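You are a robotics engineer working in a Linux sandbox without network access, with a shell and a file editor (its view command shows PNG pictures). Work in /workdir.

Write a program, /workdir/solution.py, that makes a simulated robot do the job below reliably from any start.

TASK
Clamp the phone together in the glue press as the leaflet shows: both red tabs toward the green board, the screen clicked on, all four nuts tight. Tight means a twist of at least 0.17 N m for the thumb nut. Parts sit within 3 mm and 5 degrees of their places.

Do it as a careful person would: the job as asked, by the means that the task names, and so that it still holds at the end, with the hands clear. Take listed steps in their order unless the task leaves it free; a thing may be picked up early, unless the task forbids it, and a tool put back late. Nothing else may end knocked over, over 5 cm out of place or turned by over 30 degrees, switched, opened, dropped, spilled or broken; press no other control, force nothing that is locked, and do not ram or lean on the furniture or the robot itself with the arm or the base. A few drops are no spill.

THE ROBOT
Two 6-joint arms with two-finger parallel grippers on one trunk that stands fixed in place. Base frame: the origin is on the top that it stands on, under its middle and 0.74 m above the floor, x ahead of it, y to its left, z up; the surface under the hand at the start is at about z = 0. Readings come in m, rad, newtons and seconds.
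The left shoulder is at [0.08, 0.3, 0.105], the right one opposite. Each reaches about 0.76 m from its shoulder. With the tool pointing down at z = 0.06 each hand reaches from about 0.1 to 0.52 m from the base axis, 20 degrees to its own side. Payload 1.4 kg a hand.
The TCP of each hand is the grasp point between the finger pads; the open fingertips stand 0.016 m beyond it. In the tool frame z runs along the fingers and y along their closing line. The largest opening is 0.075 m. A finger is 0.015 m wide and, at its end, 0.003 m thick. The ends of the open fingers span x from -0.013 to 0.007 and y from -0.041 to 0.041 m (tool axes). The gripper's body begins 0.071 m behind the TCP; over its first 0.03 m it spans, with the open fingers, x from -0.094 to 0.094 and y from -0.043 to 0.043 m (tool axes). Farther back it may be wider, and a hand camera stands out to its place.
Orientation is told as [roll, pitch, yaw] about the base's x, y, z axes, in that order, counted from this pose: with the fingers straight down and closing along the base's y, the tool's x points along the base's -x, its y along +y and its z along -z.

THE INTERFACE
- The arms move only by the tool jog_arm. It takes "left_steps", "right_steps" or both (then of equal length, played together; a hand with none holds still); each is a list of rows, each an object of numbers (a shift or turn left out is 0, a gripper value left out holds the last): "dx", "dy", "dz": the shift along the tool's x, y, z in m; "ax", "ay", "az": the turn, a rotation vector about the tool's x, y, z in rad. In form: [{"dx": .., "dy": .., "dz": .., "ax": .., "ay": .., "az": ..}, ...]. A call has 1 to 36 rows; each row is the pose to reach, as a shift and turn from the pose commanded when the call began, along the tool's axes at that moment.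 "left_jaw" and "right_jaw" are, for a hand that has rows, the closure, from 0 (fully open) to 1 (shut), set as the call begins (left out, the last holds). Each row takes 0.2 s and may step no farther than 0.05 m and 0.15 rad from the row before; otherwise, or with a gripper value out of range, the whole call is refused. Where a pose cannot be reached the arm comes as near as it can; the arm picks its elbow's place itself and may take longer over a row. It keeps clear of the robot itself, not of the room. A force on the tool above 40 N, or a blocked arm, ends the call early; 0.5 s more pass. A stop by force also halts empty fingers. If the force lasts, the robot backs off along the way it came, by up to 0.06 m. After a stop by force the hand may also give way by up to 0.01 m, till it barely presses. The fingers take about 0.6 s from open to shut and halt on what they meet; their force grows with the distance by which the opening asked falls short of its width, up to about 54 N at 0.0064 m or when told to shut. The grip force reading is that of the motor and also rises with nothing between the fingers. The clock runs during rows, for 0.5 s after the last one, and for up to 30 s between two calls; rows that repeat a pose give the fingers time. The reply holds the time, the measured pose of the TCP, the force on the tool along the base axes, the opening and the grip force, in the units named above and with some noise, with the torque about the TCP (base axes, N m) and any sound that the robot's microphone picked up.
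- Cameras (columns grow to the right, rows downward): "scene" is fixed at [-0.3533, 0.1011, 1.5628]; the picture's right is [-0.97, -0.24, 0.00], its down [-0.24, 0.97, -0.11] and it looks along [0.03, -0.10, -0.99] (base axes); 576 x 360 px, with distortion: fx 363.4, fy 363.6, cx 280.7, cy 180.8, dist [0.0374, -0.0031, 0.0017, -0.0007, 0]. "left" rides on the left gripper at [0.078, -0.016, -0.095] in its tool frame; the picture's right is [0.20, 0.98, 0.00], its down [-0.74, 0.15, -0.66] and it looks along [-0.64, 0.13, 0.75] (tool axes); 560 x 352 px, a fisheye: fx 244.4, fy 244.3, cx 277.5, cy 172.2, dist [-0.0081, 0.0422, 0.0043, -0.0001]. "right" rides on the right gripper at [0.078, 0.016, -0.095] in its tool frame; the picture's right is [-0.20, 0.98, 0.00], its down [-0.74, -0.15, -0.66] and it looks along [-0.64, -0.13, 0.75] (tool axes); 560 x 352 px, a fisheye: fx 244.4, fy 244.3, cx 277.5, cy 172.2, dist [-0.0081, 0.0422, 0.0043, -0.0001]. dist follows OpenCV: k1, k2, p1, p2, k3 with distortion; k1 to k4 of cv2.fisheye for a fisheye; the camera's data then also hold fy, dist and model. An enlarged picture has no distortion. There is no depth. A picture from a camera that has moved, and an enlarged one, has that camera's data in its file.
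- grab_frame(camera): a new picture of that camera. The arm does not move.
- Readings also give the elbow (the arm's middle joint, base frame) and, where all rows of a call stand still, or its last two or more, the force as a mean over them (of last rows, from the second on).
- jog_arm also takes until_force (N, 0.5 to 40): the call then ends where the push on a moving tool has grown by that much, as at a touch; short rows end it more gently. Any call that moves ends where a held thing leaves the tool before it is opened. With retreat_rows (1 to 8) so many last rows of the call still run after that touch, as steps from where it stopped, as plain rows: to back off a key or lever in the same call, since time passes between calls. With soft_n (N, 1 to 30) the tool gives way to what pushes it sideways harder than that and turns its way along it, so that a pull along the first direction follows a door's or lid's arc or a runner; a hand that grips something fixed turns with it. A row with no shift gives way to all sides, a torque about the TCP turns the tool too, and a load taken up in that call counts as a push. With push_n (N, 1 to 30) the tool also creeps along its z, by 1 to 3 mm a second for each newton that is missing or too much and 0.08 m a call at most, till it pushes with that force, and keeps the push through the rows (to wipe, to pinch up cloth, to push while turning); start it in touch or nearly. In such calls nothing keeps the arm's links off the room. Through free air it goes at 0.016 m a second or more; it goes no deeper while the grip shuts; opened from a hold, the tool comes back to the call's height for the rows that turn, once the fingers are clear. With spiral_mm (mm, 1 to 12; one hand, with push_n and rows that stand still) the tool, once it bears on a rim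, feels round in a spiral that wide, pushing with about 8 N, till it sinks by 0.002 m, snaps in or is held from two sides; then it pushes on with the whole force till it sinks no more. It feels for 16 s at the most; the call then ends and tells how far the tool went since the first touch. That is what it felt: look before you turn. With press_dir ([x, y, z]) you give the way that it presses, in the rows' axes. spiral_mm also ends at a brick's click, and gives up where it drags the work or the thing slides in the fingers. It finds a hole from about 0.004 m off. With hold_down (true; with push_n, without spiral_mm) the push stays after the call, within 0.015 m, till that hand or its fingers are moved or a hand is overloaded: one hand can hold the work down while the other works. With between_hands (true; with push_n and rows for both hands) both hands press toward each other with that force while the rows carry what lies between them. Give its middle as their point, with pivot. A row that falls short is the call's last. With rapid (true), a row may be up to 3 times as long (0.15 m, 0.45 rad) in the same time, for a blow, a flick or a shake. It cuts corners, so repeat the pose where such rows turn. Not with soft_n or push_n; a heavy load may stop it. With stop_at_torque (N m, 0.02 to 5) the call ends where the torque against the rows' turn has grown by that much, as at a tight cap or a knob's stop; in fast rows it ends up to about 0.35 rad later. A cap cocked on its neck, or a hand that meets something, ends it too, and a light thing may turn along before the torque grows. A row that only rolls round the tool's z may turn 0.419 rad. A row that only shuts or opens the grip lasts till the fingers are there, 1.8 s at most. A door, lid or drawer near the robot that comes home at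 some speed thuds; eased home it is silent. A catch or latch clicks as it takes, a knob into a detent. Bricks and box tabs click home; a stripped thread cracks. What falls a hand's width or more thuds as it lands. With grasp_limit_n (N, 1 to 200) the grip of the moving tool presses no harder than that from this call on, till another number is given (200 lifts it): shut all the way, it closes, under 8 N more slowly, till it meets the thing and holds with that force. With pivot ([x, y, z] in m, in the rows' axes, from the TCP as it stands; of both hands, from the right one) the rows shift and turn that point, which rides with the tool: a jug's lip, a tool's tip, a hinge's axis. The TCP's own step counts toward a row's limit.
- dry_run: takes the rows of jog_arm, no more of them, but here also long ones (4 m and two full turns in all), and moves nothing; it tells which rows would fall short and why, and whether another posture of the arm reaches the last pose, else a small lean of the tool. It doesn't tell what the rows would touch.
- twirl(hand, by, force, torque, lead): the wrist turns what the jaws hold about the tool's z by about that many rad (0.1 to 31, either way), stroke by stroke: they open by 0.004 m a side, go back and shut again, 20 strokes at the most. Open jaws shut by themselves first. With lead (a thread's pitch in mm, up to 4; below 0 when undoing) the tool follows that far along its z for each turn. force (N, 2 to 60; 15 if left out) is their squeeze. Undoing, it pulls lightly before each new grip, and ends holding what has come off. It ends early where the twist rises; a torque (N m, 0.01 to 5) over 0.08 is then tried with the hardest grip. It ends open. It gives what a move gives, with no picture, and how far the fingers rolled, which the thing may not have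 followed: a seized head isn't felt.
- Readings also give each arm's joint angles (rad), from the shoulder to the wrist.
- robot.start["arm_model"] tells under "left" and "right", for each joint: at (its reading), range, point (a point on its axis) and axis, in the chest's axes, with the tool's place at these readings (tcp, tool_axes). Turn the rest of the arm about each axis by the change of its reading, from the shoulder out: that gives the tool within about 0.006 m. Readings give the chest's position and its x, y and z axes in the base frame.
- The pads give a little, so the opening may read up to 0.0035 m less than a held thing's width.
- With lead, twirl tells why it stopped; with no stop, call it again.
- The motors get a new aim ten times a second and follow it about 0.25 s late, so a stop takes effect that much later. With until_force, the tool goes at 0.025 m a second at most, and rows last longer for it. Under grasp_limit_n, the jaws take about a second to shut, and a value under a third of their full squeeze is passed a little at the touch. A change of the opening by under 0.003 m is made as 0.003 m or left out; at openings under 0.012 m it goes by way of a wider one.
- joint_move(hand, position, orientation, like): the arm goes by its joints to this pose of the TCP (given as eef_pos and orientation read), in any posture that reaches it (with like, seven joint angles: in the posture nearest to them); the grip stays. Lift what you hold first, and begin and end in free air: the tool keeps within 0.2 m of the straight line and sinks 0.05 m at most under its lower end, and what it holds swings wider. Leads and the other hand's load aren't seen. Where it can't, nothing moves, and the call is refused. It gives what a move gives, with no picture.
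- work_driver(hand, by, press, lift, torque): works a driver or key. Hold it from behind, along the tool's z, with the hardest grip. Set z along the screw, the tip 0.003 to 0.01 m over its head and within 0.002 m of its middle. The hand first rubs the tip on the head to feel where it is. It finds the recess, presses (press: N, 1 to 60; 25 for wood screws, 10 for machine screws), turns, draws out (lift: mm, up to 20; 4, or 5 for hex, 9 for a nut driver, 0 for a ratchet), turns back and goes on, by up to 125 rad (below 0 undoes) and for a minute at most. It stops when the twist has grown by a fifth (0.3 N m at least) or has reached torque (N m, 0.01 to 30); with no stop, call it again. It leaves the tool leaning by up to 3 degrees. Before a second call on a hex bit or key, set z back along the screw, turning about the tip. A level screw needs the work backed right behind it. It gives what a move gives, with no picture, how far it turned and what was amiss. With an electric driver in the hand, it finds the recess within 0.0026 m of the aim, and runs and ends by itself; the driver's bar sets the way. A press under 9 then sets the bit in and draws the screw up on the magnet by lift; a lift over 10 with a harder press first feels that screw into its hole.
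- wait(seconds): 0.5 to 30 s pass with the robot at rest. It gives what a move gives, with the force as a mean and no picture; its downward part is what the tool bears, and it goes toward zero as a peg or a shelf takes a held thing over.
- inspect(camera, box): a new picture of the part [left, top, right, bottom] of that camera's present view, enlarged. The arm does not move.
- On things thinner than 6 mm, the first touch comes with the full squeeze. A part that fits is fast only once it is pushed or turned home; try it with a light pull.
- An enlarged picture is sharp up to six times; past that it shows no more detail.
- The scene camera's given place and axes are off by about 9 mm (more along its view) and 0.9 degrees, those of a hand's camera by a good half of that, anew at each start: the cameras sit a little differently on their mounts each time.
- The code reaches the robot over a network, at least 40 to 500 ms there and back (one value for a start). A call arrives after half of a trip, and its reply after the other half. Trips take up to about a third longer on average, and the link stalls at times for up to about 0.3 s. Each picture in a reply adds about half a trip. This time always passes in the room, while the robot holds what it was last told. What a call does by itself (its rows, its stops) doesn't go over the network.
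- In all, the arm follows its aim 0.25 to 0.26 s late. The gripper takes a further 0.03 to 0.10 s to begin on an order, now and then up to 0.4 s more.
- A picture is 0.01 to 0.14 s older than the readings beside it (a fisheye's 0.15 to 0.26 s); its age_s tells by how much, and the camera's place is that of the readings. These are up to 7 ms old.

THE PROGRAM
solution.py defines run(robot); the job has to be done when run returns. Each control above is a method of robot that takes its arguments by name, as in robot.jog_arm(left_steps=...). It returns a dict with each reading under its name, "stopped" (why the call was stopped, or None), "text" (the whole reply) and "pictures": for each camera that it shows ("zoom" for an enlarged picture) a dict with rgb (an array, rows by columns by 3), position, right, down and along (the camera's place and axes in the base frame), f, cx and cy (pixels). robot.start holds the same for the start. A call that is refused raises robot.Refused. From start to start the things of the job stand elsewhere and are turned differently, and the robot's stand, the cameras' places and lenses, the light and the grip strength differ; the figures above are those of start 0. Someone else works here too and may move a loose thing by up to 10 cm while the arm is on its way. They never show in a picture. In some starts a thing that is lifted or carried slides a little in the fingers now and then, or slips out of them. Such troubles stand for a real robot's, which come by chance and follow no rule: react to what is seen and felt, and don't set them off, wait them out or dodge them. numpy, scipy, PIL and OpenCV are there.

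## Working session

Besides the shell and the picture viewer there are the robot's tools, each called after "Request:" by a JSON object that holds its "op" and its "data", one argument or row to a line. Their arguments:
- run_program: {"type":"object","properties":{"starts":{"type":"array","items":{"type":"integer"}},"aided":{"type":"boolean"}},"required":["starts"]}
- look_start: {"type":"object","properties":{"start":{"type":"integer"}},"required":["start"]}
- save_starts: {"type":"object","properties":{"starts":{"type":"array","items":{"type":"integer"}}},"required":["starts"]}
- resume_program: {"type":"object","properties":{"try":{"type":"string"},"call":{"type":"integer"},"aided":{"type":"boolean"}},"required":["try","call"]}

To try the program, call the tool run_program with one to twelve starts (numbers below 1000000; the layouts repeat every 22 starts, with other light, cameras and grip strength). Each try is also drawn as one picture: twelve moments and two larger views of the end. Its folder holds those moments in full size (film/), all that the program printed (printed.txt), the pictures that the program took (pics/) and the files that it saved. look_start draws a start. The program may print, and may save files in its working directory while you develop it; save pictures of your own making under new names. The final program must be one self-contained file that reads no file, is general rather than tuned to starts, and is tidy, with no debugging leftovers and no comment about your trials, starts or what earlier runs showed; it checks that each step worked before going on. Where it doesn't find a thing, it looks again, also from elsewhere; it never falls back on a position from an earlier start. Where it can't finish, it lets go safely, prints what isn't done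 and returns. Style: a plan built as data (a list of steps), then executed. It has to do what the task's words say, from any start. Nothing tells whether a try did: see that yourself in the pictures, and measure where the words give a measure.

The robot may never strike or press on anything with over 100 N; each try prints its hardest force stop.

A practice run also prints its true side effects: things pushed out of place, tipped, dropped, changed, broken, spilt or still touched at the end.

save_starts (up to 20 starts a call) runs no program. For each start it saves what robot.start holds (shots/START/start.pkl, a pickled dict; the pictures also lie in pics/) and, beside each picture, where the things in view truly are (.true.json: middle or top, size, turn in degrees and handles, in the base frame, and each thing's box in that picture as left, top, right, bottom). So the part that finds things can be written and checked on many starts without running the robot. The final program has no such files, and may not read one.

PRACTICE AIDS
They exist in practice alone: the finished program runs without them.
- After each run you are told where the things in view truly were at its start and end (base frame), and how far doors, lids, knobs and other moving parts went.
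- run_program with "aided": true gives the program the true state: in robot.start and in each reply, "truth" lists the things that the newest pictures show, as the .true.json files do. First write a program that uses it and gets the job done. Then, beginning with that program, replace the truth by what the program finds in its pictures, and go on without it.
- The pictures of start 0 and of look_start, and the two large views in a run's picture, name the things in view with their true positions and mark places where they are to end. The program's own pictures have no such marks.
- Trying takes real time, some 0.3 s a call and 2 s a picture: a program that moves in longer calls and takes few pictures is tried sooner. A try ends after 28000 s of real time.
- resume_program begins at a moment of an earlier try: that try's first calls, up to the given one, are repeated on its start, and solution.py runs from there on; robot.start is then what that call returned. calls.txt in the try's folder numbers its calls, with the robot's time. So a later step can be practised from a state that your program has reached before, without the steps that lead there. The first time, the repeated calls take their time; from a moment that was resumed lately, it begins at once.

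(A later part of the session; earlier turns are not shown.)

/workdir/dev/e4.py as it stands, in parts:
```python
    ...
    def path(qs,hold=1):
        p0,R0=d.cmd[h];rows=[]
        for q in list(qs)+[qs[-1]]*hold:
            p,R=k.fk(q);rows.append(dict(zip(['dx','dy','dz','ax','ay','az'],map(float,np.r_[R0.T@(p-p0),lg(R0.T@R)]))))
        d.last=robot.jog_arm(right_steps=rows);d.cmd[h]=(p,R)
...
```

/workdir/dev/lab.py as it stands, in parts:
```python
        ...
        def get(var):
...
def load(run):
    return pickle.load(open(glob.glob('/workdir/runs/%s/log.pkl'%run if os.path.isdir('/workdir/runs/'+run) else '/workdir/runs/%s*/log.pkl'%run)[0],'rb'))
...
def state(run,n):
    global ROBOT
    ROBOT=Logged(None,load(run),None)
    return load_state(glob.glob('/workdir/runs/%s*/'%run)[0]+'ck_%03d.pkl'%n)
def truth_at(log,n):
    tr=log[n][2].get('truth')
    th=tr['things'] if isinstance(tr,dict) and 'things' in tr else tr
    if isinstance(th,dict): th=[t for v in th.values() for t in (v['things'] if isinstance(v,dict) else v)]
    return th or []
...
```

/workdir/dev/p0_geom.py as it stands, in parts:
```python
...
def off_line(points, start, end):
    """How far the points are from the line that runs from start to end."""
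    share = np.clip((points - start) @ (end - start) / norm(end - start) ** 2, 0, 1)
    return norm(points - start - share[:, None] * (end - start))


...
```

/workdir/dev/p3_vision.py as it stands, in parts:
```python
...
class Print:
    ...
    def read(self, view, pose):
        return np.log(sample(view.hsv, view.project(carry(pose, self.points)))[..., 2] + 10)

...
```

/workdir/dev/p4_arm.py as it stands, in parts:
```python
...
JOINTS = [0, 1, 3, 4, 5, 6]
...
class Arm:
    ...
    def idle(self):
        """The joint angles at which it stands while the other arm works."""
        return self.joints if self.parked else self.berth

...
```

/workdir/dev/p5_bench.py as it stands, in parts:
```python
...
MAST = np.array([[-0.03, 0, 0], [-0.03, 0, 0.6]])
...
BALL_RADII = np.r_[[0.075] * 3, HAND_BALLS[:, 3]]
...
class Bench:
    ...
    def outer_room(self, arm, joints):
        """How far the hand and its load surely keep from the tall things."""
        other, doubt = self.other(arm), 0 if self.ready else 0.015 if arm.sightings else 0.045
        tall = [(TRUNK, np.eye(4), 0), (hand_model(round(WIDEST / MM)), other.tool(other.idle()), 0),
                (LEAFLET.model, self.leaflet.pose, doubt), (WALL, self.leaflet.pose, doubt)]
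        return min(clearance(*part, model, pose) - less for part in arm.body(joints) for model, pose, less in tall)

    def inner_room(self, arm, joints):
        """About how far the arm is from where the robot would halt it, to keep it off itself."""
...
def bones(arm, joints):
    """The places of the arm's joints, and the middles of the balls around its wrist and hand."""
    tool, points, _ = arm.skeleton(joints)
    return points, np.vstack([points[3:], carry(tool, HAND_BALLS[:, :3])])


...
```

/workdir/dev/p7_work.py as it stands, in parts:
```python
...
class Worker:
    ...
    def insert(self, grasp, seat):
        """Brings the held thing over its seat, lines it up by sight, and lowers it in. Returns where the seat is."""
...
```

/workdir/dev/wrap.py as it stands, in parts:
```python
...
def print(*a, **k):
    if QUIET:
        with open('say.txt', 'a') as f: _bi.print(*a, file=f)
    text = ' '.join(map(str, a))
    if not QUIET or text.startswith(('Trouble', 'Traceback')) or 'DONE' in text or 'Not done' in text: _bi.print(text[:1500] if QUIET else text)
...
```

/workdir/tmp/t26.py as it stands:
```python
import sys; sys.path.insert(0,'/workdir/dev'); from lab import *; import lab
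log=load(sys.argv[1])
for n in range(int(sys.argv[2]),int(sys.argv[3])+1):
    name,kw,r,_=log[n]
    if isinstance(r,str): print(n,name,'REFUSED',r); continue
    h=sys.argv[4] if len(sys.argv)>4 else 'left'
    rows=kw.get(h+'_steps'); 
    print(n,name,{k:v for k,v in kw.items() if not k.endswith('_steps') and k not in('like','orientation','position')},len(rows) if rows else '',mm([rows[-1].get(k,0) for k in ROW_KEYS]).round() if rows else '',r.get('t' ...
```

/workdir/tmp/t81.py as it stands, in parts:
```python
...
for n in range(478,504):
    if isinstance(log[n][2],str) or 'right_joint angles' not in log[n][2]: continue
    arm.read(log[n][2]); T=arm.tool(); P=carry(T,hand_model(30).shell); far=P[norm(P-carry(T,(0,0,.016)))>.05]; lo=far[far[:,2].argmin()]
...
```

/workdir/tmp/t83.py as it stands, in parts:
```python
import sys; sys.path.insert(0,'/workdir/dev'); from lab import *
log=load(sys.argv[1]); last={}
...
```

```bash
cd /workdir; python tmp/t26.py 028_start28 484 530 right | cut -c1-260; cat dev/e17.py; cat dev/full.py
```

```text
484 jog_arm {}   1137.2 [0.1636, -0.4596, 0.1124] [0.008, 0.265, -1.01] 0.0749 [0.7, 0.1, 0.3] None
485 jog_arm {'left_jaw': 0.0}   1139.5 [0.1636, -0.4596, 0.1124] [0.008, 0.265, -1.01] 0.0749 [-0.1, -0.3, 0.9] None
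486 grab_frame {'camera': 'left'}   None None None None None None
487 jog_arm {'left_jaw': 0.0}   1146.5 [0.1636, -0.4596, 0.1124] [0.008, 0.265, -1.01] 0.0749 [-0.9, 0.7, -0.2] None
488 jog_arm {'right_jaw': 0.0} 21 [ 269.  443.   98.  -28.  -26. -122.] 1151.5 [0.3866, 0.017, 0.0915] [0.105, -0.676, 1.059] 0.0749 [0.1, 0.0, 1.7] None
489 grab_frame {'camera': 'right'}   None None None None None None
490 jog_arm {} 4 [-4.  3. -8.  0.  0.  0.] 1154.4 [0.3866, 0.0178, 0.0962] [0.105, -0.677, 1.059] 0.0749 [-0.1, 0.3, -1.8] None
491 jog_arm {'right_jaw': 0.4986666666666666} 6 [ 37. -12.  47.   1.   1.   1.] 1156.3 [0.3897, 0.0138, 0.0403] [0.105, -0.663, 1.045] 0.0378 [0.3, 0.1, 1.9] None
492 inspect {'camera': 'right', 'box': [200, 110, 341, 126]}   None None None None None None
493 jog_arm {} 4 [ 3.  1.  1.  0.  3. -1.] 1158.7 [0.3899, 0.0155, 0.0384] [0.086, -0.629, 1.056] 0.0378 [-2.0, -2.2, -0.7] None
494 jog_arm {'until_force': 14.0} 8 [12. -1. 20. -1. -1.  0.] 1161.0 [0.388, 0.0139, 0.0137] [0.091, -0.62, 1.053] 0.0378 [-1.3, -0.2, 1.5] None
495 jog_arm {'until_force': 14.0} 3 [-2. -2. -1.  1. -0. -0.] 1162.3 [0.3898, 0.0142, 0.0138] [0.086, -0.623, 1.058] 0.0378 [1.1, 0.9, 0.0] None
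496 jog_arm {'right_jaw': 1.0, 'grasp_limit_n': 30} 2 [0. 0. 0. 0. 0. 0.] 1164.4 [0.3902, 0.0152, 0.0145] [0.084, -0.627, 1.061] 0.0223 [-1.2, -0.5, 1.3] None
497 jog_arm {} 5 [ -6.   3. -12.  -0.   0.   0.] 1166.7 [0.3895, 0.0156, 0.0268] [0.082, -0.63, 1.063] 0.0223 [2.5, 1.5, -0.3] None
498 jog_arm {} 36 [ 156.   72. -110.    4.   51. -118.] 1173.7 [0.2318, -0.1346, 0.1002] [-0.009, 0.641, 3.035] 0.0 [-0.6, -1.6, 0.1] stopped in row 29 (right hand): the held thing left the tool; the commanded pose is now the measured one
499 joint_move {'hand': 'right'}   1174.7 [0.2318, -0.1347, 0.1] [-0.003, 0.641, 3.039] 0.0 [-0.1, -1.4, -0.1] None
500 joint_move {'hand': 'right'}   1175.6 [0.2319, -0.1347, 0.1] [-0.003, 0.641, 3.039] 0.0 [-0.1, -0.2, 0.0] None
501 jog_arm {'right_jaw': 0.0} 4 [ 0. -0.  0. -0.  0.  0.] 1177.7 [0.232, -0.1348, 0.1] [-0.003, 0.641, 3.039] 0.0749 [0.4, 0.4, 0.4] None
502 grab_frame {'camera': 'right'}   None None None None None None
503 jog_arm {'right_jaw': 0.0} 36 [-30.  18. -33. -93.  -5. 151.] 1188.2 [0.1872, -0.1507, 0.1076] [0.061, 0.443, -0.007] 0.0749 [-1.2, -0.7, -0.3] None
504 jog_arm {'right_jaw': 0.0} 9 [-30.  23.  -6.  -9.   8.  29.] 1190.8 [0.2152, -0.1286, 0.1028] [-0.096, 0.595, -0.607] 0.0749 [-2.3, -0.7, -0.3] None
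505 grab_frame {'camera': 'right'}   None None None None None None
506 jog_arm {'right_jaw': 0.0} 9 [ 45. 166. -12.  -6. -17.  -9.] 1196.0 [0.2811, 0.0312, 0.1275] [0.096, 0.304, -0.434] 0.0749 [-1.8, -3.1, -1.9] None
507 grab_frame {'camera': 'right'}   None None None None None None
508 jog_arm {'right_jaw': 0.4986666666666666} 21 [ -26. -187.   61.    6.  -13. -100.] 1205.8 [0.2048, -0.1333, 0.0443] [0.08, -0.19, 1.25] 0.0367 [0.7, 0.5, 0.8] None
509 inspect {'camera': 'right', 'box': [202, 126, 343, 142]}   None None None None None None
510 joint_move {'hand': 'right'}   1209.2 [0.2046, -0.1334, 0.0442] [0.08, -0.19, 1.25] 0.0367 [0.1, 1.1, -0.2] None
511 jog_arm {'right_jaw': 0.43066666666666664} 2 [0. 0. 0. 0. 0. 0.] 1210.5 [0.2046, -0.1334, 0.0442] [0.08, -0.19, 1.25] 0.0428 [0.2, 0.2, 0.5] None
512 jog_arm {} 6 [-10.   5. -60.  -0.   0.  -0.] 1212.4 [0.2039, -0.1346, 0.1029] [0.081, -0.192, 1.251] 0.0428 [0.3, 0.2, -1.9] None
513 jog_arm {'right_jaw': 0.0} 4 [-0. -1.  7.  0.  0.  1.] 1213.9 [0.2037, -0.1348, 0.0981] [0.084, -0.181, 1.248] 0.0749 [-1.3, 0.5, 0.5] None
514 grab_frame {'camera': 'right'}   None None None None None None
515 dry_run {} 16 [ 18.  -4.  87.  -0. -39.   3.] None None None None None None
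516 jog_arm {} 4 [ 1.  2. -8. -0.  0. -0.] 1216.8 [0.2036, -0.1354, 0.1041] [0.084, -0.181, 1.25] 0.0749 [-1.0, -0.1, -1.7] None
517 jog_arm {'right_jaw': 0.0} 9 [ -1.   1.   8.   0. -40.   3.] 1219.3 [0.2012, -0.1345, 0.097] [0.168, -0.848, 1.083] 0.0749 [0.8, 0.9, 2.1] None
518 grab_frame {'camera': 'right'}   None None None None None None
519 dry_run {} 9 [70. -9. 56.  0.  0.  0.] None None None None None None
520 jog_arm {'right_jaw': 0.0} 4 [ 1. -1.  1.  0.  0.  1.] 1221.9 [0.2018, -0.1338, 0.0969] [0.166, -0.852, 1.086] 0.0749 [-0.2, -0.7, 0.8] None
521 grab_frame {'camera': 'right'}   None None None None None None
522 dry_run {} 9 [69. -9. 56.  0. -0. -0.] None None None None None None
523 jog_arm {'right_jaw': 0.4986666666666666} 10 [ 85. -10.  37.  -0.  -0.   0.] 1224.9 [0.2043, -0.1361, 0.0975] [0.168, -0.855, 1.073] 0.0407 [-0.3, 1.2, -0.5] None
524 joint_move {'hand': 'right'}   1226.3 [0.2036, -0.1357, 0.0979] [0.167, -0.861, 1.075] 0.0367 [0.6, 1.1, 1.0] None
525 joint_move {'hand': 'right'}   1227.2 [0.2036, -0.1357, 0.0978] [0.167, -0.861, 1.075] 0.0367 [0.0, -0.5, 0.2] None
526 jog_arm {'right_jaw': 0.4986666666666666} 10 [85. -8. 39. -0.  0. -0.] 1228.5 [0.2039, -0.136, 0.0984] [0.164, -0.862, 1.075] 0.0367 [0.8, 0.7, 0.1] None
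527 joint_move {'hand': 'right'}   1229.4 [0.2039, -0.1359, 0.098] [0.168, -0.861, 1.074] 0.0367 [-0.5, 0.9, 0.1] None
528 joint_move {'hand': 'right'}   1230.3 [0.2038, -0.1359, 0.0982] [0.166, -0.862, 1.075] 0.0367 [0.9, 0.2, -0.1] None
529 joint_move {'hand': 'right'}   1231.2 [0.2038, -0.1358, 0.0982] [0.166, -0.862, 1.075] 0.0367 [-0.3, 0.6, -0.3] None
530 jog_arm {'right_jaw': 0.43066666666666664} 2 [0. 0. 0. 0. 0. 0.] 1232.4 [0.2037, -0.1358, 0.0981] [0.166, -0.862, 1.075] 0.0428 [0.2, -0.8, 0.6] None
def drop_test(robot, w, stud, count, seed, spread=0.14):
    rng = np.random.default_rng(seed); b = w.bench; held = []
    def get():
        w.right_nuts(); held[:] = [w.fetch(NUT, w.way_to(stud))]
    for i in range(count + 1):
        t = ROBOT.t
        ok = attempt(robot, get, tries=8, mend=w.recover)
        print('Trouble-free marker: fetch', i, ok, 'in %.0f s' % (ROBOT.t - t), '#%d' % len(ROBOT.log), 'cpu %.0f' % _tm.process_time()); ROBOT.save(); checkpoint((w, []))
        if not ok or i == count: break
        arm = held[0].arm
        while True:
            p = b.press.pose[:3, 3] + np.r_[rng.uniform(-spread, spread, 2), 0.095]
            T = frame(p, rotation((0, 0, arm.azimuth(p) + rng.uniform(-1, 1))) @ rotation((0, rng.uniform(-.7, .7), 0)) @ DOWN)
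            q = arm.solve(T)
            if q is not None and b.room(arm, q) > 0.03 and p[0] > 0.15: break
        b.travel(arm, b.aloft(arm, q)); arm.shift_jaws(0.06); robot.wait(seconds=2)
        w.recover()
        tr = ROBOT.last.get('truth'); th = tr['things'] if isinstance(tr, dict) and 'things' in tr else tr
        if isinstance(th, dict): th = [t for v in th.values() for t in (v['things'] if isinstance(v, dict) else v)]
        print('Trouble-free marker: dropped at', p.round(3), [(t['centre'], t['tilt']) for t in th or [] if 'nut' in t['name'] and not 0.058 < t['centre'][2] < 0.062], [(t.kind.name, t.pose[:3, 3].round(3)) for t in akin(b.loose(), NUT)])
def job2(robot, state):
    worker, plan = state; worker.bench.sought = [*STOCK, LYING_NUT]; worker.bench.cell_index = cKDTree(worker.bench.cells[:, :2])
    drop_test(robot, worker, plan[0][2], 8, 2, 0.17)
def run(robot): resumed_run(robot, job2, '025_start28', 460)
def job(robot, state=None):
    global W
    worker, plan = state or (Worker(robot), make_plan()); W = worker
    while plan:
        name, method, *arguments = plan[0]
        say('=====', name, 'cpu %.0f' % _tm.process_time())
        if not attempt(robot, getattr(Worker, method.__name__), worker, *arguments, tries=8, mend=worker.recover):
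            break
        plan.pop(0); checkpoint((worker, plan)); ROBOT.save() if ROBOT.real else None
    attempt(robot, worker.withdraw, tries=2, mend=worker.recover)
    say("Not done: " + "; ".join(step[0] for step in plan[:2]) if plan else "DONE", 'cpu %.0f' % _tm.process_time())
def run(robot): logged_run(robot, job)
```

```bash
cd /workdir; cat dev/lab.py; cat dev/wrap.py; ls runs/028_start28 runs/028_start28/pics | head -80
```

```text
"""development helpers (not part of the solution)"""
import os,pickle,sys,time,glob,json
_D=os.path.dirname(os.path.abspath(__file__))
for _f in sorted(glob.glob(_D+'/p[0-9]*.py')): exec(compile(open(_f).read(),_f,'exec'))
np.set_printoptions(precision=4,suppress=True,linewidth=170)
def overlay(view,items,scene=(),k=1,reach=3,gain=1.3):
    im=np.clip(view.image[:,:,::-1]*gain,0,255).astype(np.uint8);im=cv2.resize(im,None,fx=k,fy=k,interpolation=cv2.INTER_CUBIC)
    for m,T in items:
        idx,n,off,cl=match_edges(view,m,T,[s for s in scene if s[1] is not T],reach)
        for p,o,c in zip(view.project(carry(T,m.points[idx])),off,cl):
            col=(0,255,0) if abs(o)<1.3 and c>.25 else (255,0,255)
            cv2.circle(im,tuple(((p+.5)*k*16-8).astype(int).tolist()),14,col,-1,cv2.LINE_AA,4)
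    return im
def tile(ims,cols,out='/workdir/tmp/a.png',size=None):
    if size: ims=[cv2.resize(a,(size,int(size*a.shape[0]/a.shape[1])),interpolation=cv2.INTER_AREA) for a in ims]
    W=max(a.shape[1] for a in ims);rows=[]
    for i in range(0,len(ims),cols):
        r=ims[i:i+cols];row=np.zeros((max(a.shape[0] for a in r),W*cols,3),np.uint8)
        for j,a in enumerate(r): row[:a.shape[0],j*W:j*W+a.shape[1]]=a
        rows.append(row)
    cv2.imwrite(out,np.vstack(rows))
def fit_params(build,par,free,obs,iters=4,verbose=True):
    """obs: list of [views,pose,spread,scene,expected(,variant)]; refines free entries of dict par"""
    from scipy.spatial import cKDTree
    for it in range(iters):
        cache={}
        def get(var):
            if var not in cache:
                m=build(par,*var);D=[];key=lambda a:np.c_[a.points,a.normals[0]*1e-3+a.normals[1]*1e-3,a.owner]
                for k in free:
                    q=dict(par);q[k]+=.01;m2=build(q,*var)
                    d,j=cKDTree(key(m2)).query(key(m));dd=(m2.points[j]-m.points)/.01
                    dd-=m.tangents*np.sum(dd*m.tangents,1)[:,None];dd[norm(dd)>3e-3]=0;D.append(dd)
                cache[var]=m,np.array(D)
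            return cache[var]
        H=np.eye(len(free))*1.;g=np.zeros(len(free));R=[]
        for o in obs:
            views,T,sp,scene,ex=o[:5];m,D=get(tuple(o[5:]));f=fit_pose(views,m,T,sp,scene,(6,4,3,2),ex);o[1]=T=f.pose
            A=[];b=[];w=[]
            for v in views:
                idx,n,off,cl=match_edges(v,m,T,scene,8 if it<iters-3 else 3);W=carry(T,m.points[idx]);L=carry(inverse(v.pose),W)
                pull=(np.c_[n,-np.sum(n*L[:,:2],1)/L[:,2]]*v.f/L[:,2:])@v.pose[:3,:3].T
                A.append(np.c_[pull,np.cross(W-T[:3,3],pull),np.einsum('kni,ni->nk',D[:,idx],pull@T[:3,:3])]);b.append(off);w.append(cl/(1+(off/(3 if it<iters-3 else .8))**2))
            A=np.vstack(A);b=np.concatenate(b);w=np.concatenate(w);N=A.T@(A*w[:,None]);r=A.T@(w*b);P=np.diag(1/np.square(sp));N[:6,:6]+=P;r[:6]+=P@gap(ex,T)
            S=N[6:,:6]@np.linalg.inv(N[:6,:6]);H+=N[6:,6:]-S@N[:6,6:];g+=r[6:]-S@r[:6];R.append(np.abs(b[w>.1]))
        d=np.linalg.solve(H,g)
        for k,x in zip(free,d): par[k]+=x
        if verbose and it in(0,iters-1): print('med %.3f'%np.median(np.concatenate(R)),' '.join('%s=%.2f(%.2f)'%(k,par[k],s) for k,s in zip(free,np.sqrt(np.diag(np.linalg.inv(H))))))
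    return par
def ortho(view,T,z,xr,yr,k=8,gamma=.6,grid=10,plane='xy'):
    xs=np.arange(xr[0],xr[1],1/k)+.5/k;ys=np.arange(yr[1],yr[0],-1/k)-.5/k;X,Y=np.meshgrid(xs,ys);Z=np.full(X.shape,z)
    P=np.stack({'xy':[X,Y,Z],'xz':[X,Z,Y],'yz':[Z,X,Y]}[plane],-1)*MM
    im=(255*(np.clip(sample(view.image,view.project(carry(T,P))),0,255)/255)**gamma)[:,:,::-1].astype(np.uint8).copy()
    for x in range(-200,200,grid):
        u=int((x-xr[0])*k);v=int((yr[1]-x)*k)
        cv2.line(im,(u,0),(u,8),(0,255,255));cv2.putText(im,str(x),(u-8,20),0,.35,(0,255,255));cv2.line(im,(0,v),(8,v),(0,255,255));cv2.putText(im,str(x),(9,v+4),0,.35,(0,255,255))
        for y in range(-200,200,grid): cv2.circle(im,(u,int((yr[1]-y)*k)),1,(0,255,255),-1)
    return im
exec(open(_D+'/wrap.py').read())
def load(run):
    return pickle.load(open(glob.glob('/workdir/runs/%s/log.pkl'%run if os.path.isdir('/workdir/runs/'+run) else '/workdir/runs/%s*/log.pkl'%run)[0],'rb'))
def truth(s):
    seen={}
    for f in glob.glob('/workdir/shots/%d/pics/000_*.true.json'%s):
        for t in json.load(open(f))['things']:
            c=t.get('centre') or t.get('top') or t.get('middle')
            if c: seen[(t['name'],tuple(c))]=t
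    return seen
NAMES={'end stop':STOP,'open phone body':BODY,'slim battery':BATTERY,'replacement screen':SCREEN,'press pad':PAD,'pressure plate':PLATE,'clamp bar':BAR,'thumb nut':NUT}
def true_poses(tr):
    out=[]
    for (name,c),t in tr.items():
        if name in NAMES:
            k=NAMES[name]; yaw=np.radians(t['yaw']+(90 if k in(STOP,BAR) else 0))
            T=flat(*c,yaw)@frame(-k.model.middle); out.append((k,T,t.get('tilt',0)))
    return out
def mkview(image,f,centre,fish,pose):
    v=View.__new__(View); v.image,v.f,v.centre,v.fisheye,v.pose=image,f,centre,fish,pose
    v.size=np.array(image.shape[1::-1]); v.hsv=cv2.cvtColor(image,cv2.COLOR_RGB2HSV); v.shades={}; return v
def replay(run,exp,upto=None):
    exec(open(_D+'/'+exp+'.py').read(),globals()); log=load(run); logged_run(None,job,old=log[:upto] if upto else log); return log
def record(run,upto=None):
    """replays a run with its own solution.py and records the close fits"""
    d=glob.glob('/workdir/runs/%s*/'%run)[0]; g={'__name__':'x'}
    exec(compile(open(d+'solution.py').read(),'sol','exec'),g)
    rec=[]; orig=g['fit_closely']; vinit=g['View'].__init__
    def vi(s,picture,pose,balance=1.0,riders=()): vinit(s,picture,pose,balance,riders); s.n=len(g['ROBOT'].log)-1; s.balance=balance
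    g['View'].__init__=vi
    def fp(views,model,start,spread,scene,far=4*MM):
        f=orig(views,model,start,spread,scene,far); v=views[0]
        nm=lambda m:next((k for k,x in g.items() if isinstance(x,g['Kind']) and x.model is m),None)
        arm=next(a for a in g['W'].bench.arms if not a.parked)
        rec.append(dict(n=v.n,kind=nm(model),who=[fr.name for fr in __import__('traceback').extract_stack() if fr.name in('take','sight_load','seated','sight_nut')][-1],start=start,pose=f.pose,spread=spread,far=far,support=f.support,count=f.count,weight=f.weight,
             cam=v.pose,balance=v.balance,opening=arm.opening,fingers=arm.fingers,scene=[(nm(m),T) for m,T in scene]))
        return f
    g['fit_closely']=fp; g['say']=lambda *a:None
    log=load(run); init=g['Logged'].__init__
    g['Logged'].__init__=lambda s,robot,old=None,upto_=None:init(s,None,log[:upto] if upto else log,None)
    g['checkpoint']=lambda *a:None; g['run'](None)
    for r in rec: r['reply']=log[r['n']][2]
    pickle.dump(rec,open('/workdir/tmp/rec_%s.pkl'%run,'wb')); return g
def recs(run,kind=None):
    out={}
    for r in pickle.load(open('/workdir/tmp/rec_%s.pkl'%run,'rb')):
        if r['kind'] is None or kind and r['kind']!=kind or (r['n'],r['kind']) in out: continue
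        r['v']=View(list(_unpack(r['reply'])['pictures'].values())[0],r['cam'],r['balance'],[(hand_model(round(r['opening']*1e3)),r['fingers'])]); r['run']=run
        r['K']=globals()[r['kind']]; r['sc']=[(globals()[k].model,T) for k,T in r['scene'] if k]; out[r['n'],r['kind']]=r
    return list(out.values())
def state(run,n):
    global ROBOT
    ROBOT=Logged(None,load(run),None)
    return load_state(glob.glob('/workdir/runs/%s*/'%run)[0]+'ck_%03d.pkl'%n)
def truth_at(log,n):
    tr=log[n][2].get('truth')
    th=tr['things'] if isinstance(tr,dict) and 'things' in tr else tr
    if isinstance(th,dict): th=[t for v in th.values() for t in (v['things'] if isinstance(v,dict) else v)]
    return th or []
def true_at(log,n,name,near=None):
    for k in range(n,max(0,n-8),-1):
        if isinstance(log[k][2],str): continue
        c=[t for t in truth_at(log,k) if name in t['name']]
        if c: return c[0] if near is None else min(c,key=lambda t:norm(np.array(t['centre'])-near))

# ================= development wrapper (not part of the solution)
import pickle as _pk, time as _tm, os as _os, zlib as _zl, traceback as _tb
np.set_printoptions(precision=4, suppress=True, linewidth=170)
def _pack(r):
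    r = dict(r)
    if r.get('pictures'):
        r['pictures'] = {k: {**p, 'rgb': cv2.imencode('.png', p['rgb'])[1]} for k, p in r['pictures'].items()}
    return r
def _unpack(r):
    r = dict(r)
    if r.get('pictures'):
        r['pictures'] = {k: {**p, 'rgb': cv2.imdecode(p['rgb'], 1)} for k, p in r['pictures'].items()}
    return r
class EndOfLog(BaseException): pass
import builtins as _bi
QUIET = False
def print(*a, **k):
    if QUIET:
        with open('say.txt', 'a') as f: _bi.print(*a, file=f)
    text = ' '.join(map(str, a))
    if not QUIET or text.startswith(('Trouble', 'Traceback')) or 'DONE' in text or 'Not done' in text: _bi.print(text[:1500] if QUIET else text)
class Logged:
    def __init__(s, robot, old=None, upto=None):
        s.real, s.old, s.upto, s.log, s.t0 = robot, old, upto, [], _tm.time()
        s.start = _unpack(old[0][2]) if old else robot.start
        s.Refused = getattr(robot, 'Refused', ValueError)
        s.log.append(('start', {}, _pack(s.start), 0)); s.t = 0; s.last = s.start
    def __getattr__(s, name):
        def call(**kw):
            n = len(s.log)
            if s.old and n < len(s.old) and (s.upto is None or n <= s.upto):
                if s.old[n][0] != name: print('REPLAY DIVERGES at', n, name, s.old[n][0]); raise EndOfLog()
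                s.log.append(s.old[n]); r = s.old[n][2]
                if isinstance(r, str): raise s.Refused(r)
                r = _unpack(r)
            elif s.real is None: raise EndOfLog()
            else:
                try: r = getattr(s.real, name)(**kw)
                except s.Refused as e:
                    s.log.append((name, kw, str(e), _tm.time() - s.t0)); print('#%d REFUSED' % n, e); raise
                s.log.append((name, kw, _pack(r), _tm.time() - s.t0))
            s.t = r.get('t', s.t)
            if 't' in r: s.last = r
            odd = [l for l in r.get('text', '').split('\n') if l and not l.startswith(('t:', 'left_', 'right_', 'chest', 'left joints', 'right joints', 'every row')) and 'stops so far' not in l]
            if (odd or r.get('stopped')) and name not in ('inspect', 'grab_frame', 'dry_run'): print('#%d' % n, name, ' | '.join(odd)[:260].replace('; the commanded pose', '\t').split('\t')[0], r.get('heard') or '')
            return r
        return call
    def save(s): _pk.dump(s.log, open('log.pkl', 'wb'))
def say(*a):
    print('[#%d t=%.0f r=%.0f]' % (len(ROBOT.log) - 1, ROBOT.t, _tm.time() - ROBOT.t0), *a)
def mm(step): return (np.asarray(step) * [1e3, 1e3, 1e3, 57.3, 57.3, 57.3]).round(2)
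def logged_run(robot, job, old=None, upto=None):
    global ROBOT, QUIET
    ROBOT = Logged(robot, old, upto); QUIET = robot is not None and not old
    try: job(ROBOT)
    except EndOfLog: print('end of log')
    except Exception: print(_tb.format_exc())
    finally:
        say('end')
        if robot is not None: ROBOT.save()
import io as _io
def _names(): return {id(v): k for k, v in globals().items() if isinstance(v, (Kind, Model, Logged)) or isinstance(v, type) and v.__module__ == Kind.__module__ and k == v.__name__ and k[0] != '_' and not hasattr(__import__('builtins'), k)}
def dump_state(state, path):
    names = _names()
    class P(_pk.Pickler):
        def persistent_id(s, o): return 'Worker.' + o.__name__ if type(o).__name__ == 'function' else names.get(id(o))
    with open(path, 'wb') as f: P(f).dump(state)
def load_state(path):
    class U(_pk.Unpickler):
        def persistent_load(s, k): return eval(k)
    return U(open(path, 'rb')).load()
def checkpoint(state):
    dump_state(state, 'ck_%03d.pkl' % (len(ROBOT.log) - 1))
def resumed_run(robot, job, run, n):
    """job(robot, state) from the checkpoint after call n of an earlier try"""
    global ROBOT, QUIET
    import glob; QUIET = robot is not None
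    d = glob.glob('/workdir/runs/%s*/' % run)[0]; old = _pk.load(open(d + 'log.pkl', 'rb'))
    ROBOT = Logged(robot, old, n if robot is not None else None); ROBOT.log = old[:n + 1]
    ROBOT.last = next(_unpack(e[2]) for e in ROBOT.log[::-1] if not isinstance(e[2], str) and 't' in e[2]); ROBOT.t = ROBOT.last['t']
    try: job(ROBOT, load_state(d + 'ck_%03d.pkl' % n))
    except EndOfLog: print('end of log')
    except Exception: print(_tb.format_exc())
    finally:
        say('end')
        if robot is not None: ROBOT.save()
runs/028_start28:
calls.txt
ck_606.pkl
film
film.png
log.pkl
pics
printed.txt
say.txt
solution.py

runs/028_start28/pics:
512_left.json
512_left.png
515_left.json
515_left.png
517_zoom.json
517_zoom.png
522_left.json
522_left.png
525_left.json
525_left.png
527_zoom.json
527_zoom.png
539_left.json
539_left.png
542_right.json
542_right.png
545_zoom.json
545_zoom.png
555_right.json
555_right.png
558_right.json
558_right.png
560_right.json
560_right.png
563_zoom.json
563_zoom.png
568_right.json
568_right.png
572_right.json
572_right.png
575_right.json
575_right.png
586_right.json
586_right.png
589_right.json
589_right.png
592_right.json
592_right.png
603_right.json
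603_right.png
606_right.json
606_right.png
610_right.json
610_right.png
623_right.json
623_right.png
628_right.json
628_right.png
632_right.json
632_right.png
644_right.json
644_right.png
647_right.json
647_right.png
650_right.json
650_right.png
661_right.json
661_right.png
```

```bash
cd /workdir; cat > tmp/t90.py <<'EOF'
import sys; sys.path.insert(0,'dev')
exec(open('dev/lab.py').read().replace("os.path.dirname(os.path.abspath(__file__))","'/workdir/dev'"))
log=load('028_start28')
for n in (515,517,519,520,522,523,526):
    name,kw,r,_=log[n]
    print(n,name,r['text'][:700] if name=='dry_run' else (r['right_joint angles'], r['right_elbow'], r['left_joint angles']))
    if name=='jog_arm': print('   ',r['text'][-400:])
w,_=state('028_start28',606)
b=w.bench; arm=b.arms[1]
for n in (517,520,523,526):
    q=np.array(log[n][2]['right_joint angles'])[JOINTS]
    print(n,q,'inner',b.inner_room(arm,q),'outer',b.outer_room(arm,q))
    other=b.other(arm)
    (points, balls), (op, ob) = bones(arm, q), bones(other, other.idle())
    print(points.round(3)); print(balls.round(3))
    print('mast',off_line(balls,*MAST)-0.043-BALL_RADII)
    foot,sh,el=points[:3]
    print('foot',off_line(balls, foot * [1, 1, 0], foot) - 0.058-BALL_RADII); print('upper',off_line(balls, sh, el) - 0.05-BALL_RADII)
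print(arm.lowest,arm.highest)
for n in (505,507,509,514):
    print(n,[(t['centre'],t.get('tilt')) for t in truth_at(log,n) if 'nut' in t['name']])
EOF
python tmp/t90.py
```

```text
515 dry_run every row is in reach
517 jog_arm ([0.518, -0.747, 0.0, 2.571, 0.63, 1.004, -0.433], [-0.0781, -0.379, 0.2992], [-1.0, 0.101, 0.0, 1.854, 1.45, 1.58, 0.002])
    ight_mean force: [-0.09, 0.32, 1.19]
right_ft_torque: [-0.02, 0.02, -0.02]
right_gripper_width: 0.0749
right_finger_force: 0.0
right_joint angles: [0.518, -0.747, 0.0, 2.571, 0.63, 1.004, -0.433]
right_elbow: [-0.0781, -0.379, 0.2992]
right joints allow a turn about the tool's z of: [2.793, -1.745]
chest position: [-0.0, -0.0, 0.1051]
chest axes: [[1.0, 0.0, 0.0], [0.0, 1.0, 0.0], [0.0, 0.0, 1.0]]
519 dry_run every row is in reach
520 jog_arm ([0.522, -0.744, 0.0, 2.573, 0.621, 1.005, -0.431], [-0.0781, -0.379, 0.2992], [-1.0, 0.101, 0.0, 1.854, 1.45, 1.58, 0.002])
    
right_mean force: [0.3, -1.03, 1.21]
right_ft_torque: [-0.05, 0.02, 0.0]
right_gripper_width: 0.0749
right_finger_force: 0.1
right_joint angles: [0.522, -0.744, 0.0, 2.573, 0.621, 1.005, -0.431]
right_elbow: [-0.0781, -0.379, 0.2992]
right joints allow a turn about the tool's z of: [2.793, -1.745]
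chest position: [-0.0, -0.0, 0.1051]
chest axes: [[1.0, 0.0, 0.0], [0.0, 1.0, 0.0], [0.0, 0.0, 1.0]]
522 dry_run every row is in reach
523 jog_arm ([0.499, -0.745, 0.0, 2.573, 0.625, 0.995, -0.438], [-0.0799, -0.3761, 0.299], [-1.0, 0.101, 0.0, 1.854, 1.45, 1.58, 0.002])
    gles: [0.499, -0.745, 0.0, 2.573, 0.625, 0.995, -0.438]
right_elbow: [-0.0799, -0.3761, 0.299]
right hand out of reach, approached as far as the arm can: row 1 (row 1: the arm would meet the robot's body; short by 0.013 m and 0.017 rad)
right joints allow a turn about the tool's z of: [0.0, -1.745]
chest position: [-0.0, -0.0, 0.1051]
chest axes: [[1.0, 0.0, 0.0], [0.0, 1.0, 0.0], [0.0, 0.0, 1.0]]
526 jog_arm ([0.499, -0.754, 0.0, 2.574, 0.623, 0.993, -0.438], [-0.0811, -0.3769, 0.2981], [-1.0, 0.101, 0.0, 1.854, 1.45, 1.58, 0.002])
    les: [0.499, -0.754, 0.0, 2.574, 0.623, 0.993, -0.438]
right_elbow: [-0.0811, -0.3769, 0.2981]
right hand out of reach, approached as far as the arm can: row 1 (row 1: the arm would meet the robot's body; short by 0.013 m and 0.017 rad)
right joints allow a turn about the tool's z of: [0.0, -1.745]
chest position: [-0.0, -0.0, 0.1051]
chest axes: [[1.0, 0.0, 0.0], [0.0, 1.0, 0.0], [0.0, 0.0, 1.0]]
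517 [ 0.518 -0.747  2.571  0.63   1.004 -0.433] inner 0.014110161349937665 outer 0.025208973994250733
[[ 0.06  -0.3    0.064]
 [ 0.077 -0.29   0.105]
 [-0.079 -0.379  0.299]
 [ 0.141 -0.254  0.296]
 [ 0.208 -0.216  0.263]
 [ 0.189 -0.205  0.215]]
[[ 0.141 -0.254  0.296]
 [ 0.208 -0.216  0.263]
 [ 0.189 -0.205  0.215]
 [ 0.227 -0.178  0.179]
 [ 0.171 -0.157  0.185]
 [ 0.158 -0.25   0.1  ]
 [ 0.224 -0.144  0.094]
 [ 0.178 -0.126  0.1  ]]
mast [0.188  0.2032 0.1816 0.2093 0.1519 0.2436 0.2189 0.1699]
foot [0.1162 0.1291 0.087  0.1181 0.0997 0.0318 0.1408 0.1251]
upper [0.0578 0.0928 0.0532 0.0905 0.0713 0.0141 0.1277 0.1124]
520 [ 0.522 -0.744  2.573  0.621  1.005 -0.431] inner 0.01532123880069871 outer 0.02533110751974374
[[ 0.06  -0.3    0.064]
 [ 0.077 -0.29   0.105]
 [-0.078 -0.379  0.299]
 [ 0.141 -0.253  0.295]
 [ 0.208 -0.215  0.263]
 [ 0.189 -0.204  0.215]]
[[ 0.141 -0.253  0.295]
 [ 0.208 -0.215  0.263]
 [ 0.189 -0.204  0.215]
 [ 0.227 -0.177  0.178]
 [ 0.171 -0.156  0.185]
 [ 0.159 -0.249  0.1  ]
 [ 0.225 -0.142  0.094]
 [ 0.178 -0.125  0.099]]
mast [0.1877 0.2028 0.1813 0.2091 0.1516 0.2432 0.2189 0.1698]
foot [0.1158 0.1292 0.0873 0.1188 0.1003 0.0327 0.142  0.1262]
upper [0.0575 0.093  0.0536 0.0913 0.072  0.0153 0.129  0.1136]
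523 [ 0.499 -0.745  2.573  0.625  0.995 -0.438] inner 0.01511444351417323 outer 0.024300218324892514
[[ 0.06  -0.3    0.064]
 [ 0.078 -0.29   0.105]
 [-0.08  -0.376  0.299]
 [ 0.142 -0.255  0.295]
 [ 0.21  -0.218  0.263]
 [ 0.19  -0.207  0.215]]
[[ 0.142 -0.255  0.295]
 [ 0.21  -0.218  0.263]
 [ 0.19  -0.207  0.215]
 [ 0.229 -0.18   0.179]
 [ 0.173 -0.159  0.185]
 [ 0.159 -0.251  0.1  ]
 [ 0.227 -0.145  0.094]
 [ 0.181 -0.127  0.1  ]]
mast [0.1898 0.2064 0.1844 0.2125 0.1549 0.2455 0.2222 0.1731]
foot [0.1158 0.1289 0.087  0.1184 0.0998 0.0325 0.1415 0.1256]
upper [0.0575 0.0927 0.0532 0.0909 0.0714 0.0151 0.1285 0.113 ]
526 [ 0.499 -0.754  2.574  0.623  0.993 -0.438] inner 0.015316378731090034 outer 0.024416347994495977
[[ 0.06  -0.3    0.064]
 [ 0.078 -0.29   0.105]
 [-0.081 -0.377  0.298]
 [ 0.14  -0.256  0.295]
 [ 0.209 -0.219  0.264]
 [ 0.19  -0.207  0.216]]
[[ 0.14  -0.256  0.295]
 [ 0.209 -0.219  0.264]
 [ 0.19  -0.207  0.216]
 [ 0.228 -0.181  0.18 ]
 [ 0.173 -0.159  0.186]
 [ 0.16  -0.251  0.1  ]
 [ 0.227 -0.145  0.096]
 [ 0.181 -0.127  0.101]]
mast [0.1896 0.2059 0.1841 0.2121 0.1545 0.2453 0.222  0.1729]
foot [0.1155 0.1289 0.087  0.1187 0.0999 0.0329 0.1421 0.1261]
upper [0.0573 0.0926 0.0532 0.091  0.0714 0.0153 0.1287 0.1132]
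[-2.5431 -1.4959  0.6    -1.4959  0.0749 -2.0195] [2.9794 2.0195 3.0143 1.4959 3.0667 2.0195]
505 [([0.218, 0.096, 0.06], 0), ([0.202, -0.122, 0.007], 180), ([0.011, -0.077, 0.007], 0), ([0.312, 0.024, 0.06], 0)]
507 [([0.218, 0.096, 0.06], 0), ([0.202, -0.122, 0.007], 180), ([0.011, -0.077, 0.007], 0), ([0.312, 0.024, 0.06], 0)]
509 [([0.218, 0.096, 0.06], 0), ([0.202, -0.122, 0.007], 180), ([0.011, -0.077, 0.007], 0), ([0.312, 0.024, 0.06], 0)]
514 [([0.218, 0.096, 0.06], 0), ([0.202, -0.122, 0.007], 180), ([0.011, -0.077, 0.007], 0), ([0.312, 0.024, 0.06], 0)]
```

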